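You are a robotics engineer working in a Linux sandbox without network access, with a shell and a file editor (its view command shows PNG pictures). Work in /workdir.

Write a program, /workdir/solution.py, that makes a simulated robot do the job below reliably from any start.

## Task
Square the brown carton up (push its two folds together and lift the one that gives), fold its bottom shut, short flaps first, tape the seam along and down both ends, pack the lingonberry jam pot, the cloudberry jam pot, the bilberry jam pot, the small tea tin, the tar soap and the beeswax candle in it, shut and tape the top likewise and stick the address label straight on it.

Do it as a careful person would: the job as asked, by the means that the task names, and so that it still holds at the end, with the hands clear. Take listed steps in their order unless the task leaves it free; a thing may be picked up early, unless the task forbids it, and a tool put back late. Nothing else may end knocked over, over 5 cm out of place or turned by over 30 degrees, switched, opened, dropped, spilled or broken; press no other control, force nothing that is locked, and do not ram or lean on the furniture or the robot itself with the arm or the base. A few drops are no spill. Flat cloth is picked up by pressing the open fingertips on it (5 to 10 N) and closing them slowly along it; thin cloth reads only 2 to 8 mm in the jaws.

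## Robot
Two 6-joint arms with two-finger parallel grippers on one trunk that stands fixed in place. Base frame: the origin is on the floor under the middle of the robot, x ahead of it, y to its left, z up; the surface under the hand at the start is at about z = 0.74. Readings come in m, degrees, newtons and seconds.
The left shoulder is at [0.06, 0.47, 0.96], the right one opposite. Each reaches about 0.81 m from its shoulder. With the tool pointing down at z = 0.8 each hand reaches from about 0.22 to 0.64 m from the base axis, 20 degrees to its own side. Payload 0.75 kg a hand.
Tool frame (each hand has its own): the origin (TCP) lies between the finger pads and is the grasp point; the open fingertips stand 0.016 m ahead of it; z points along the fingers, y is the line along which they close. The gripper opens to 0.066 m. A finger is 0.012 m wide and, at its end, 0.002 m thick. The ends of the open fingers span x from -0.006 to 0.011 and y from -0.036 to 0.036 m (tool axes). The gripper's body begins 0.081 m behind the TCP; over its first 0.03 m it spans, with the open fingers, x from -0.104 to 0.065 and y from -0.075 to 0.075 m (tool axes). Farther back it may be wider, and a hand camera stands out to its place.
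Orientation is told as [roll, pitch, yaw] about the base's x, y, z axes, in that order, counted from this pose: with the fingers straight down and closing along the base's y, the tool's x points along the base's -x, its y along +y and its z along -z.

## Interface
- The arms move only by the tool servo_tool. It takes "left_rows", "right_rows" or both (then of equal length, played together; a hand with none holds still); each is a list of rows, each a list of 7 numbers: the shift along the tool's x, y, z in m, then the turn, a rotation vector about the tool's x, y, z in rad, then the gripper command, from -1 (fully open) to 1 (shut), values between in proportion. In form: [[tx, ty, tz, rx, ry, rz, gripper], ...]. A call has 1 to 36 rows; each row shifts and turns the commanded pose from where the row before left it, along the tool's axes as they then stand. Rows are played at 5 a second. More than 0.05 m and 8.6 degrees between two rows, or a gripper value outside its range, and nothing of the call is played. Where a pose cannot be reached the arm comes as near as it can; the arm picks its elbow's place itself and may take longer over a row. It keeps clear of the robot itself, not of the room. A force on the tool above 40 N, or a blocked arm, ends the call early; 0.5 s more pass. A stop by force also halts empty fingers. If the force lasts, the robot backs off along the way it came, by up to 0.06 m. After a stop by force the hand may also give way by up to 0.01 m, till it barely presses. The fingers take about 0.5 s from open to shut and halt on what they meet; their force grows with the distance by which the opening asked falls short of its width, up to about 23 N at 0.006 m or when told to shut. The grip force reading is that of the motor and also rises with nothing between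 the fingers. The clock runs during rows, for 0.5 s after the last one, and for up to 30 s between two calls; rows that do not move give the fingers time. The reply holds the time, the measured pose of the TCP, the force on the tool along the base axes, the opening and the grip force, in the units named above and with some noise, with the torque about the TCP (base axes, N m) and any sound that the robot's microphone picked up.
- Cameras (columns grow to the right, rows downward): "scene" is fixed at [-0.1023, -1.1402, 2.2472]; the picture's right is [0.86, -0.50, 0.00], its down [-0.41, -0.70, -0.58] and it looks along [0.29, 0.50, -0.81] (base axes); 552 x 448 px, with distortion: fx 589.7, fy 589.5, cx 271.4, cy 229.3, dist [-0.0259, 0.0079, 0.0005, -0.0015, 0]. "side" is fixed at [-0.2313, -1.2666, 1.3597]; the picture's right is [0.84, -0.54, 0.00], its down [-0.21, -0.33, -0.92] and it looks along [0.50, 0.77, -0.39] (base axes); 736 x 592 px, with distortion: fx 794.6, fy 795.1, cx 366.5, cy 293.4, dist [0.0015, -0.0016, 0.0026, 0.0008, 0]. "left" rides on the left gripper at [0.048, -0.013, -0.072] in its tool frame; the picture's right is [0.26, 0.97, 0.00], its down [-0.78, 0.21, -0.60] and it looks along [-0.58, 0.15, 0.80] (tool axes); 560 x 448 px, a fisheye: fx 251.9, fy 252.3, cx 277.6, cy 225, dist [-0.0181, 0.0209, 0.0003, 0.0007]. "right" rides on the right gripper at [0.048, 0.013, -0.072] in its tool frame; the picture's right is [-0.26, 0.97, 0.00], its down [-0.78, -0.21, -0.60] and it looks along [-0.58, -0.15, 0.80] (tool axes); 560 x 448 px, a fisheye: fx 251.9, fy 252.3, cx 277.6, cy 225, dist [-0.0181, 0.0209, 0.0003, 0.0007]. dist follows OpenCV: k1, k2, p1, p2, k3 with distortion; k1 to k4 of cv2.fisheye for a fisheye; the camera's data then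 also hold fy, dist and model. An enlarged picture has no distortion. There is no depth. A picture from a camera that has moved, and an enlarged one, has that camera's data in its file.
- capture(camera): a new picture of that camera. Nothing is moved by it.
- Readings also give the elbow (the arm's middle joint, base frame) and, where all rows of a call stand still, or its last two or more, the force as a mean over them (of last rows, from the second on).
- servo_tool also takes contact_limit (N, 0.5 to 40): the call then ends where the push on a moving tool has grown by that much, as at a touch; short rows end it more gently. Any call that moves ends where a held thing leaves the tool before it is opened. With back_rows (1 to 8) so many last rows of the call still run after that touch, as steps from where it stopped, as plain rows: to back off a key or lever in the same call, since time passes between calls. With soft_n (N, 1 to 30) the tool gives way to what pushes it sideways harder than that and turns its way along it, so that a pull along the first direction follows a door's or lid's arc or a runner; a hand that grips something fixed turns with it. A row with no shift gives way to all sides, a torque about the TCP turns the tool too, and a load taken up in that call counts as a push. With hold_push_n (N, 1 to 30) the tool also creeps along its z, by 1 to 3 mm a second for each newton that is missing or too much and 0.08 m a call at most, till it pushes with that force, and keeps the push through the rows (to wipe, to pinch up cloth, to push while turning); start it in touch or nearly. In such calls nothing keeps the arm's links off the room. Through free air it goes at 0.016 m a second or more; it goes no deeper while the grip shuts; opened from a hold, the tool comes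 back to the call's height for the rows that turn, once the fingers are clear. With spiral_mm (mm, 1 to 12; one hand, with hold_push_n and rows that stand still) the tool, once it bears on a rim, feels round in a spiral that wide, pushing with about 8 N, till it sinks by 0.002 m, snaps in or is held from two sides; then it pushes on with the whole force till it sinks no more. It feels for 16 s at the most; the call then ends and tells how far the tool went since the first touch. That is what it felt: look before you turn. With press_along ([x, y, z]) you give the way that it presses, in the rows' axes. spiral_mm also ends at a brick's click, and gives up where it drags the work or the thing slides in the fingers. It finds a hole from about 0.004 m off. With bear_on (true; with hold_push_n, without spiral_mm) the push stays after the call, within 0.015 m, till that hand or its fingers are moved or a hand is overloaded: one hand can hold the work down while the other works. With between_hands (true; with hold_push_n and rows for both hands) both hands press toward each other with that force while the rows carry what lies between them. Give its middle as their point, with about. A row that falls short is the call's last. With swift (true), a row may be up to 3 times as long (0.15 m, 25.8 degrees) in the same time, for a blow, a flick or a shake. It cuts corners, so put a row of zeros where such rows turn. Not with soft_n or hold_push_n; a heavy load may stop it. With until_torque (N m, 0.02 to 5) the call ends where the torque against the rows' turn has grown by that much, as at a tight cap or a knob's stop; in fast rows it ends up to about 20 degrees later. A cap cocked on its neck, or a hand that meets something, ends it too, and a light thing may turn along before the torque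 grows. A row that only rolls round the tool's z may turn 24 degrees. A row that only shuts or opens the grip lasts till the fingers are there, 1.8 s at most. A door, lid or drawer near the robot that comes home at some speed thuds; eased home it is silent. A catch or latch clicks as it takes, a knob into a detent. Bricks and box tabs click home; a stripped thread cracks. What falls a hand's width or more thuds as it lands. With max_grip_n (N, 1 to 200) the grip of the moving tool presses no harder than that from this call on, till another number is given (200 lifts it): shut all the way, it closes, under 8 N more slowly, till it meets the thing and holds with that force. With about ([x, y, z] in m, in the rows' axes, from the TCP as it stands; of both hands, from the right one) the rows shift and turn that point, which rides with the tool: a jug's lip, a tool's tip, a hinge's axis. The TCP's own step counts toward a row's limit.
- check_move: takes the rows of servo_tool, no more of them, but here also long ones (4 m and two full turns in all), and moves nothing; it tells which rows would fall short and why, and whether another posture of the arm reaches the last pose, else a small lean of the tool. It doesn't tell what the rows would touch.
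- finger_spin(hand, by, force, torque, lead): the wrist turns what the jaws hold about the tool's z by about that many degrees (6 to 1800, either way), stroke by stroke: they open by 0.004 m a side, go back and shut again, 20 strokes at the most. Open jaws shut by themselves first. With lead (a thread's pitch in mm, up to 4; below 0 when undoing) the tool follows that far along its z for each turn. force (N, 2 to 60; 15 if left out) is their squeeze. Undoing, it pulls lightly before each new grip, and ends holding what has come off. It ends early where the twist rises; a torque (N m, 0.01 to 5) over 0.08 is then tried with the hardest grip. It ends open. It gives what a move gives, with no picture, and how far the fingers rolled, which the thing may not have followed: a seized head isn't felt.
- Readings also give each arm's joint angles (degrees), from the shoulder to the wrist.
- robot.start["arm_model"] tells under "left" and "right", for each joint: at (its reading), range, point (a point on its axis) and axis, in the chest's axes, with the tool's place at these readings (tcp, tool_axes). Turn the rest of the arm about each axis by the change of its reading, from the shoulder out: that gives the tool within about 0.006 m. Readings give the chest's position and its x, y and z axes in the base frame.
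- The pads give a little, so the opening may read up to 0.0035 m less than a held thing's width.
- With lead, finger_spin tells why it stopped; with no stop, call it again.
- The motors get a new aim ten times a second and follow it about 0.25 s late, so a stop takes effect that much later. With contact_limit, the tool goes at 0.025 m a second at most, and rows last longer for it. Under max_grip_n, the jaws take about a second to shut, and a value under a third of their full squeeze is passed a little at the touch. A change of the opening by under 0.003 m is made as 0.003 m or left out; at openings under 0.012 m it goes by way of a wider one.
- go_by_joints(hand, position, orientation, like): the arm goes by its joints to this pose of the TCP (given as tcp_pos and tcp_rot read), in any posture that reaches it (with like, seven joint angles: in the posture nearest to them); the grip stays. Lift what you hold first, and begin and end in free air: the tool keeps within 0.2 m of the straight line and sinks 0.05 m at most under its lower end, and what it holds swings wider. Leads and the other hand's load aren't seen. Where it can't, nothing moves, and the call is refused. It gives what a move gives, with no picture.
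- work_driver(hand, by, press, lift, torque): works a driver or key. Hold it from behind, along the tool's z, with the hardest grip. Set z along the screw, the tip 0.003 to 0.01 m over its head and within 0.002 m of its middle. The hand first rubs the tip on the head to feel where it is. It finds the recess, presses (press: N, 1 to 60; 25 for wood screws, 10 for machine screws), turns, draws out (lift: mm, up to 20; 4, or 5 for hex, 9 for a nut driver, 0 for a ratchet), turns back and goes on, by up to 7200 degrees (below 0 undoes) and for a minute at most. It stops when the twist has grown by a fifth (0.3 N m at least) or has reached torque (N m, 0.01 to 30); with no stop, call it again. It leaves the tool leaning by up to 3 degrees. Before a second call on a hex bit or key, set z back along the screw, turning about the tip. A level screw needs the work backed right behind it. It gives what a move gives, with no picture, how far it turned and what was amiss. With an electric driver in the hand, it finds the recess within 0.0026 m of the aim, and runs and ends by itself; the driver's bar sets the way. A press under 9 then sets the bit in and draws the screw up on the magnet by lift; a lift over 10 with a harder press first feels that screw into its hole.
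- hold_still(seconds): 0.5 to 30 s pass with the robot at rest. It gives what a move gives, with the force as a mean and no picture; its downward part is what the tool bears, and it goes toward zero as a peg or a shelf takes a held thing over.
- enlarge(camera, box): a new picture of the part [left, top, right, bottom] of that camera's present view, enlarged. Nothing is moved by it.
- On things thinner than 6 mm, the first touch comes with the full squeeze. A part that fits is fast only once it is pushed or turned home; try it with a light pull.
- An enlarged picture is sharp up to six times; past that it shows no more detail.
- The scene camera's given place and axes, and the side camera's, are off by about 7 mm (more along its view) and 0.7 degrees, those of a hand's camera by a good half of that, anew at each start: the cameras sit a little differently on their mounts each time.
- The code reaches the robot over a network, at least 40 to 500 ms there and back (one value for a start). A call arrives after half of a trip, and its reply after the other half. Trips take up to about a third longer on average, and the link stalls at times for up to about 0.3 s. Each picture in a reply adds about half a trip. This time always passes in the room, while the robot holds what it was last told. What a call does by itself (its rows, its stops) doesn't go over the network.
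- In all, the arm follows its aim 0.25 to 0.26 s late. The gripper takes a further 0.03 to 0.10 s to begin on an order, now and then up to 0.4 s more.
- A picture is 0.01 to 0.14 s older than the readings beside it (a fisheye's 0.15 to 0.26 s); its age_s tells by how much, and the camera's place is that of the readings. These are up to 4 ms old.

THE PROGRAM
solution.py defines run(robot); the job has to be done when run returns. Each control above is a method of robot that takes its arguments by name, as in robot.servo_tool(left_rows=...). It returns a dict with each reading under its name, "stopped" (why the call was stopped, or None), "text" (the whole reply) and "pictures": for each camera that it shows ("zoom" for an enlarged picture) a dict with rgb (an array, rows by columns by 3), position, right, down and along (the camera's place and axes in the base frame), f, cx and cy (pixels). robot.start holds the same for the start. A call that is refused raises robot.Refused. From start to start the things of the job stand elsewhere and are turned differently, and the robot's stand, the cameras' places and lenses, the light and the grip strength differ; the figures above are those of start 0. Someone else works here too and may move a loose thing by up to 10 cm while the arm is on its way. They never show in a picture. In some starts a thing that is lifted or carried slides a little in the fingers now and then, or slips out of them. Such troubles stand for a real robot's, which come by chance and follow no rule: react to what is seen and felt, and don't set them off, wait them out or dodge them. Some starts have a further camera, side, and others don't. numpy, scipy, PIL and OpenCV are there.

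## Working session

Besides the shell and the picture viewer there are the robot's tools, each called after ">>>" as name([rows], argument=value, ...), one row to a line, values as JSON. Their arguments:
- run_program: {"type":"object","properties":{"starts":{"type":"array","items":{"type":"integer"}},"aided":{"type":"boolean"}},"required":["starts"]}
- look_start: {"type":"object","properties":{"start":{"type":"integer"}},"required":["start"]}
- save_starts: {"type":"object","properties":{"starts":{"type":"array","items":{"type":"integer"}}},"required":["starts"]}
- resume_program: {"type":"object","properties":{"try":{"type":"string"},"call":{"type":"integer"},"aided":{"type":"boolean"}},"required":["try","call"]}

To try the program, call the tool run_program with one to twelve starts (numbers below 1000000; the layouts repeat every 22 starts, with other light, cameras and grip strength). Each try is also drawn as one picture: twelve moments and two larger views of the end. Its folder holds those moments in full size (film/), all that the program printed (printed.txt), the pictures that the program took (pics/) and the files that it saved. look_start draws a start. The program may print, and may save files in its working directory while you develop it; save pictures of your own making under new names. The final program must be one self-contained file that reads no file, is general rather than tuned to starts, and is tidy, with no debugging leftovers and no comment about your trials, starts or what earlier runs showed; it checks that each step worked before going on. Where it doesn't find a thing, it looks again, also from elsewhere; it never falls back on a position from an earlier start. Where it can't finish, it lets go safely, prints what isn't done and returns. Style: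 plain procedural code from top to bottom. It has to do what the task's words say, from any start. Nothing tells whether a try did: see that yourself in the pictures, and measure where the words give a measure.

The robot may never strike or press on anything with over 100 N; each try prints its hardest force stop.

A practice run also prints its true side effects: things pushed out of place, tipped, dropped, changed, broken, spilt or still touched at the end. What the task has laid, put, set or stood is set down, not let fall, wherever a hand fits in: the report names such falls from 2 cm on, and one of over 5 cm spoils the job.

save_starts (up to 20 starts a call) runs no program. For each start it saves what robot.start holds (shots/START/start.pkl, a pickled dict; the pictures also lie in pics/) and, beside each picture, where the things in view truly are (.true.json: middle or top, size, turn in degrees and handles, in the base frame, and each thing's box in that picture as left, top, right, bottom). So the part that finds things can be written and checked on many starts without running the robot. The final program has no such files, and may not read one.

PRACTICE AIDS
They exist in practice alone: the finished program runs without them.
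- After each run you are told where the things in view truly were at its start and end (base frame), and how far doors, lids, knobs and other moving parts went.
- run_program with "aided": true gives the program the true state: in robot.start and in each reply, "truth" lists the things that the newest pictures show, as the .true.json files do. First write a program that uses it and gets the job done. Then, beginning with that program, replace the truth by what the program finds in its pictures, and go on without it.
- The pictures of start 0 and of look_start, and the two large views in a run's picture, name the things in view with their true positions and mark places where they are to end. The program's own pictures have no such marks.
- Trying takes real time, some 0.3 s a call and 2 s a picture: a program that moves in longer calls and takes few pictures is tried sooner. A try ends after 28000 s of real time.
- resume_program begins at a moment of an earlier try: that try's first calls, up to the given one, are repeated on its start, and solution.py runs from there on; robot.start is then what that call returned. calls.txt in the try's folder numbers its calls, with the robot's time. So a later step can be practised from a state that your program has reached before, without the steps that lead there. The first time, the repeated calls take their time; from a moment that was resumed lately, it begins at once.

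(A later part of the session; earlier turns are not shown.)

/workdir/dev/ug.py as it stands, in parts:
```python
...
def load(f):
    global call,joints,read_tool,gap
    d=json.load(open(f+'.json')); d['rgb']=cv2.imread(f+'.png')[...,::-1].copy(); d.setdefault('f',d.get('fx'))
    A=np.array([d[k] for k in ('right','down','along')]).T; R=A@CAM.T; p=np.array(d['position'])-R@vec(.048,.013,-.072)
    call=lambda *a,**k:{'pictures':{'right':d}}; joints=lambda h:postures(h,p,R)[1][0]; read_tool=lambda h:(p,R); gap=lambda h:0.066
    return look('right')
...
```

View /workdir/v/end136.png

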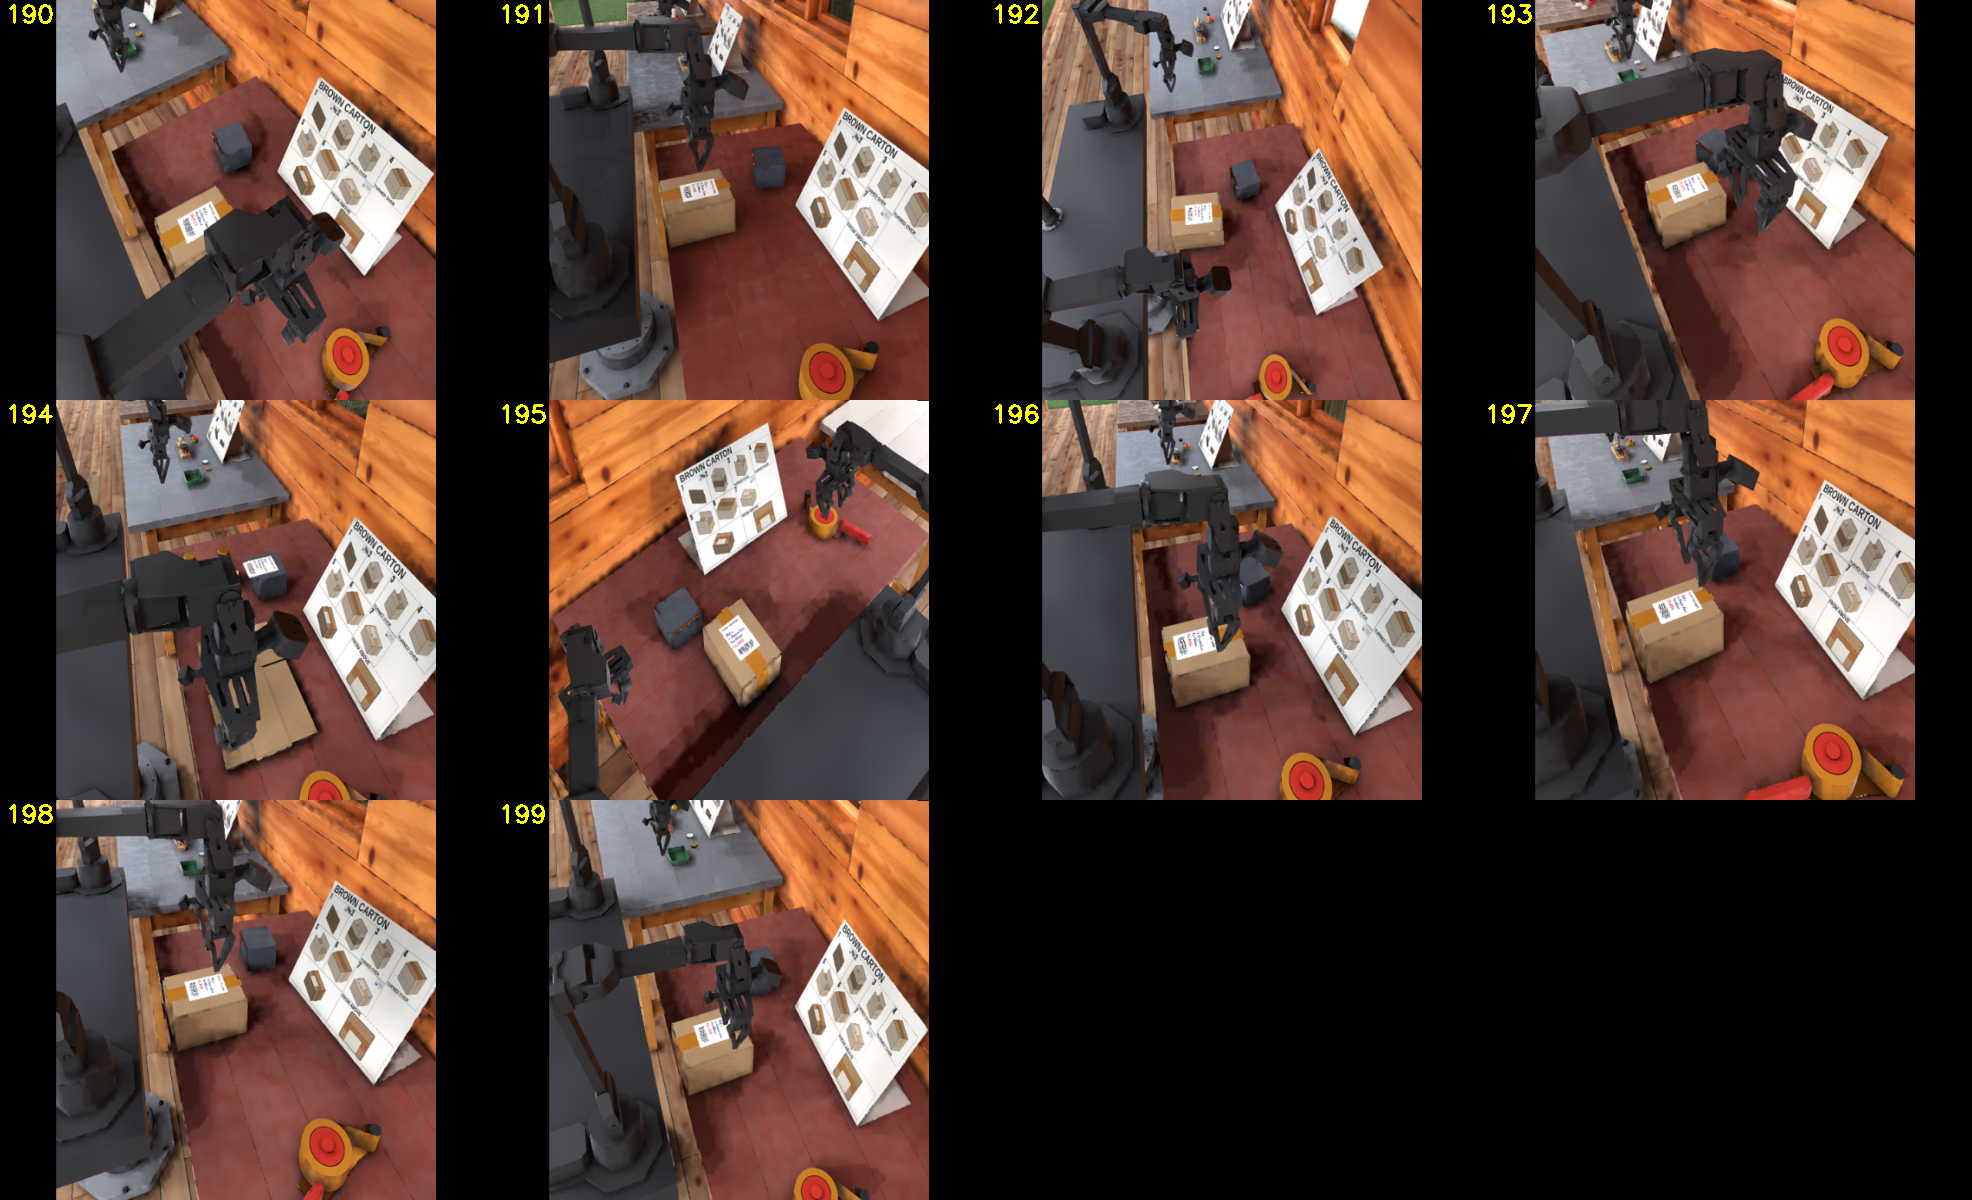

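View /workdir/v/m194.png

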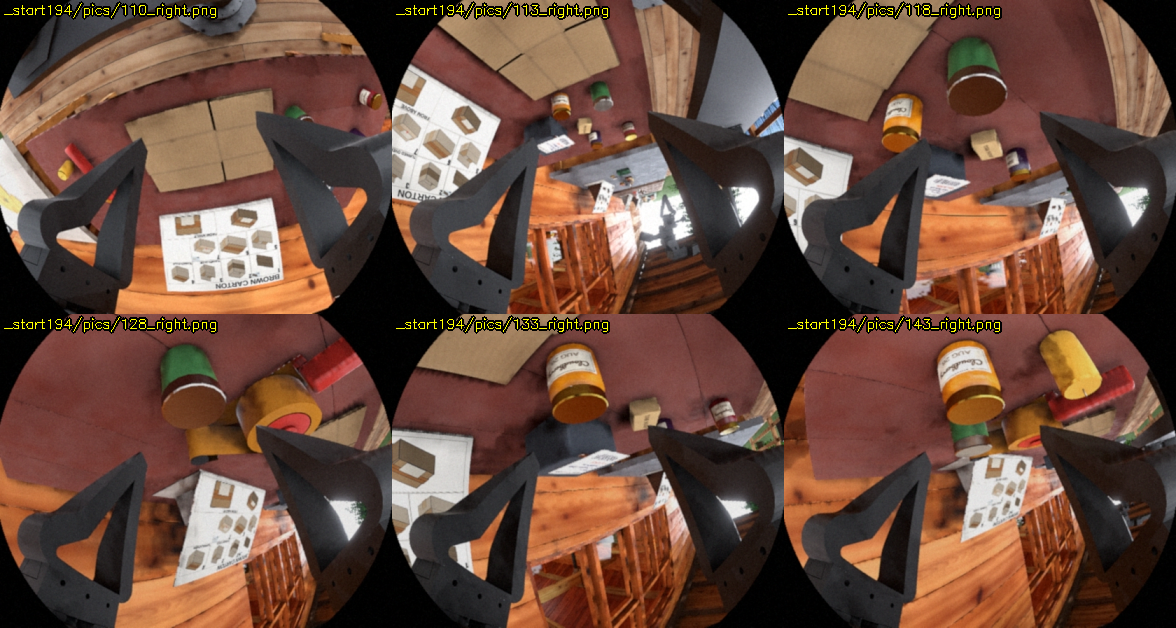

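```bash
cd /workdir && sed -n '/^def tape_seam/,/^$/p' solution.py | cut -c1-150; grep -n "GiveUp" src/e_tape.py | cut -c1-120; python3 - <<'E'
import glob,json,cv2,numpy as np,os
B={190:(.381,-.105,-5),191:(.372,-.264,1),192:(.403,-.096,-6),193:(.378,-.104,-5),195:(.375,-.105,-6),196:(.366,-.266,1),197:(.371,-.264,1),198:(.375,-.266,1),199:(.369,-.263,1)}
T=[]
for n in range(190,200):
    L=[l.split() for l in open(f'runs/136_start{n}/calls.txt')]; k=''.join(l[3][0] for l in L if len(l)>3)
    import re
    print(n,'search rounds at',[L[m.start()][1] for m in re.finditer(r'(?:s?g+s?c){4,}',k)])
    if n not in B: continue
    x,y,a=B[n]; e=np.array([np.cos(np.radians(a)),np.sin(np.radians(a)),0])
    fs=sorted(glob.glob(f'runs/136_start{n}/pics/*.json'),key=lambda p:int(os.path.basename(p).split('_')[0]))[-4:]
    for s in (-1,1):
        w=np.array([x,y,0.81])+s*0.105*e; best=None
        for f in fs:
            d=json.load(open(f)); v=w-np.array(d['position']); u=v/np.linalg.norm(v); c=np.array([u@d[q] for q in ('right','down','along')])
            th=np.arccos(c[2]); uv=np.array([d['cx'],d['cy']])+d.get('f',d.get('fx'))*th*c[:2]/np.linalg.norm(c[:2])
            sc=-s*u@e-2*(not(20<uv[0]<540 and 10<uv[1]<300))
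            if best is None or sc>best[0]: best=(sc,f,uv)
        im=cv2.resize(cv2.getRectSubPix(cv2.imread(best[1][:-4]+'png'),(150,150),tuple(map(float,best[2]))),(240,240))
        cv2.putText(im,f"{n} {'near' if s<0 else 'far'} {best[0]:.2f}",(3,16),0,0.55,(0,255,255),2); T.append(im)
cv2.imwrite('v/ends136.png',np.vstack([np.hstack(T[i:i+6]) for i in (0,6,12)]))
E
python3 dev/mont.py v/m194b.png 5 0.5 $(ls runs/136_start194/pics/*.png | tail -24 | head -15)
```

```text
def tape_seam():
    """Tape the flaps while the left hand keeps them down. A strip with a gap gets another over it."""
    height = S['crease']
    take_gun()
    if not lay_strip():
        go('right', roller_pose(-0.05, -0.2, 0.07, 10))
        move_hold(height, HOLD, 0.02)
        lay_strip()
    let_up('left', 0.08)
    shift('left', 0.05 * Z + 0.1 * heading(S['box'][1] + 90))
    go('right', roller_pose(-0.05, -0.2, 0.07, 10))
    put_gun_back()
    find_box(**ALL_SHUT)
    if max(S['flaps']['left'], S['flaps']['right']) < 65 or not shows_tape(height):
        raise GiveUp('the tape does not hold the flaps down')

102:    raise GiveUp('the tape gun has slipped out of sight')
115:    raise GiveUp('the tape gun cannot be laid on its side plate')
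141:    raise GiveUp('the tape gun could not be taken')
161:    raise GiveUp('the tape gun could not be carried')
278:        raise GiveUp('the tape does not take on an end wall')
308:    raise GiveUp('the tape does not take on the seam')
334:    raise GiveUp('the tape does not take all along the seam')
348:    raise GiveUp('the tape is not cut')
402:        raise GiveUp('the tape does not hold the flaps down')
190 search rounds at ['1.8', '146.6']
191 search rounds at ['1.0']
192 search rounds at ['1.6']
193 search rounds at ['1.3', '1243.1']
194 search rounds at ['1.7', '126.2']
195 search rounds at ['1.3', '108.1', '1100.3']
196 search rounds at ['1.8']
197 search rounds at ['1.2', '102.4']
198 search rounds at ['1.1', '175.3', '1129.0']
199 search rounds at ['1.6', '920.2', '1047.2']
```

View /workdir/v/ends136.png

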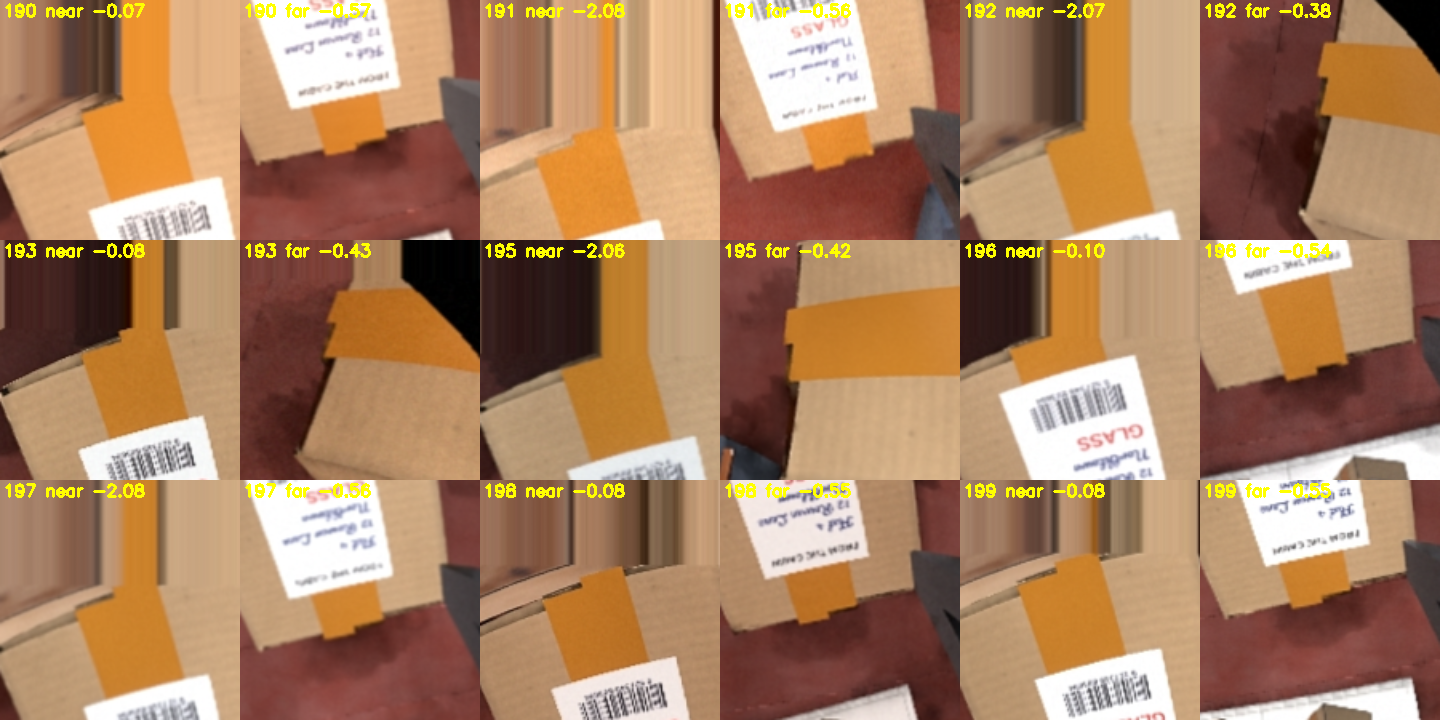

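View /workdir/v/m194b.png

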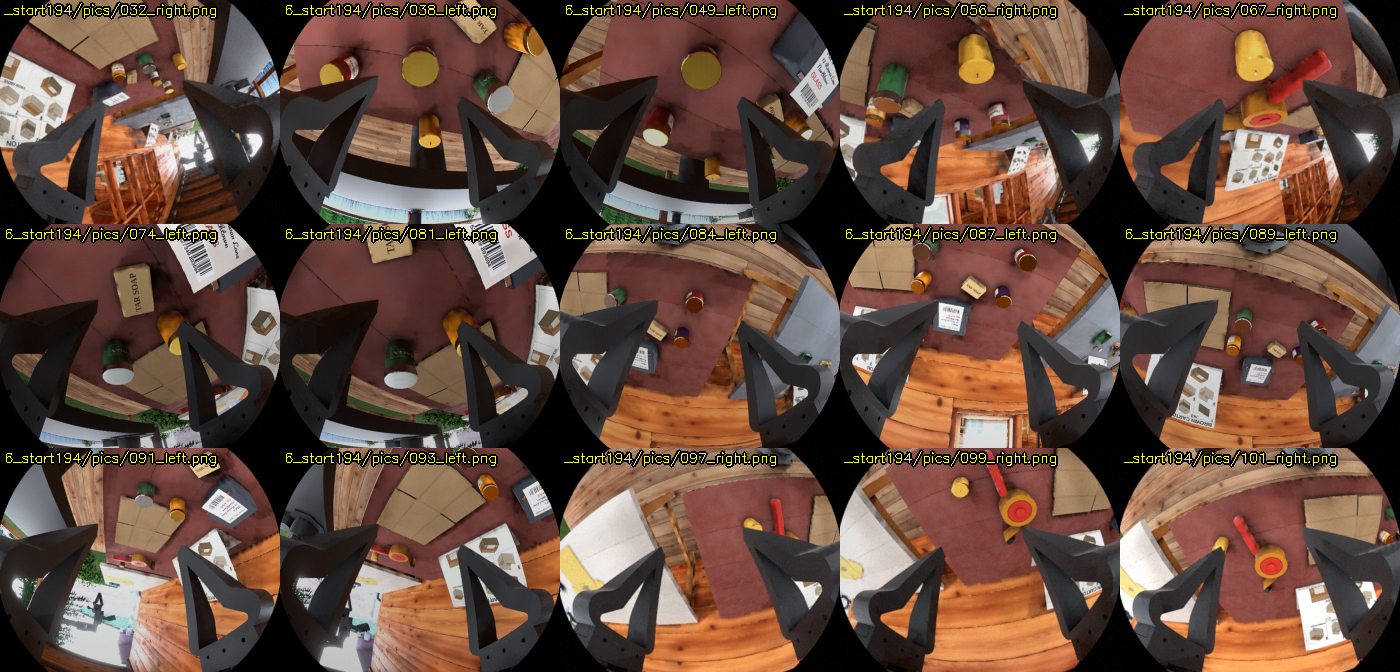

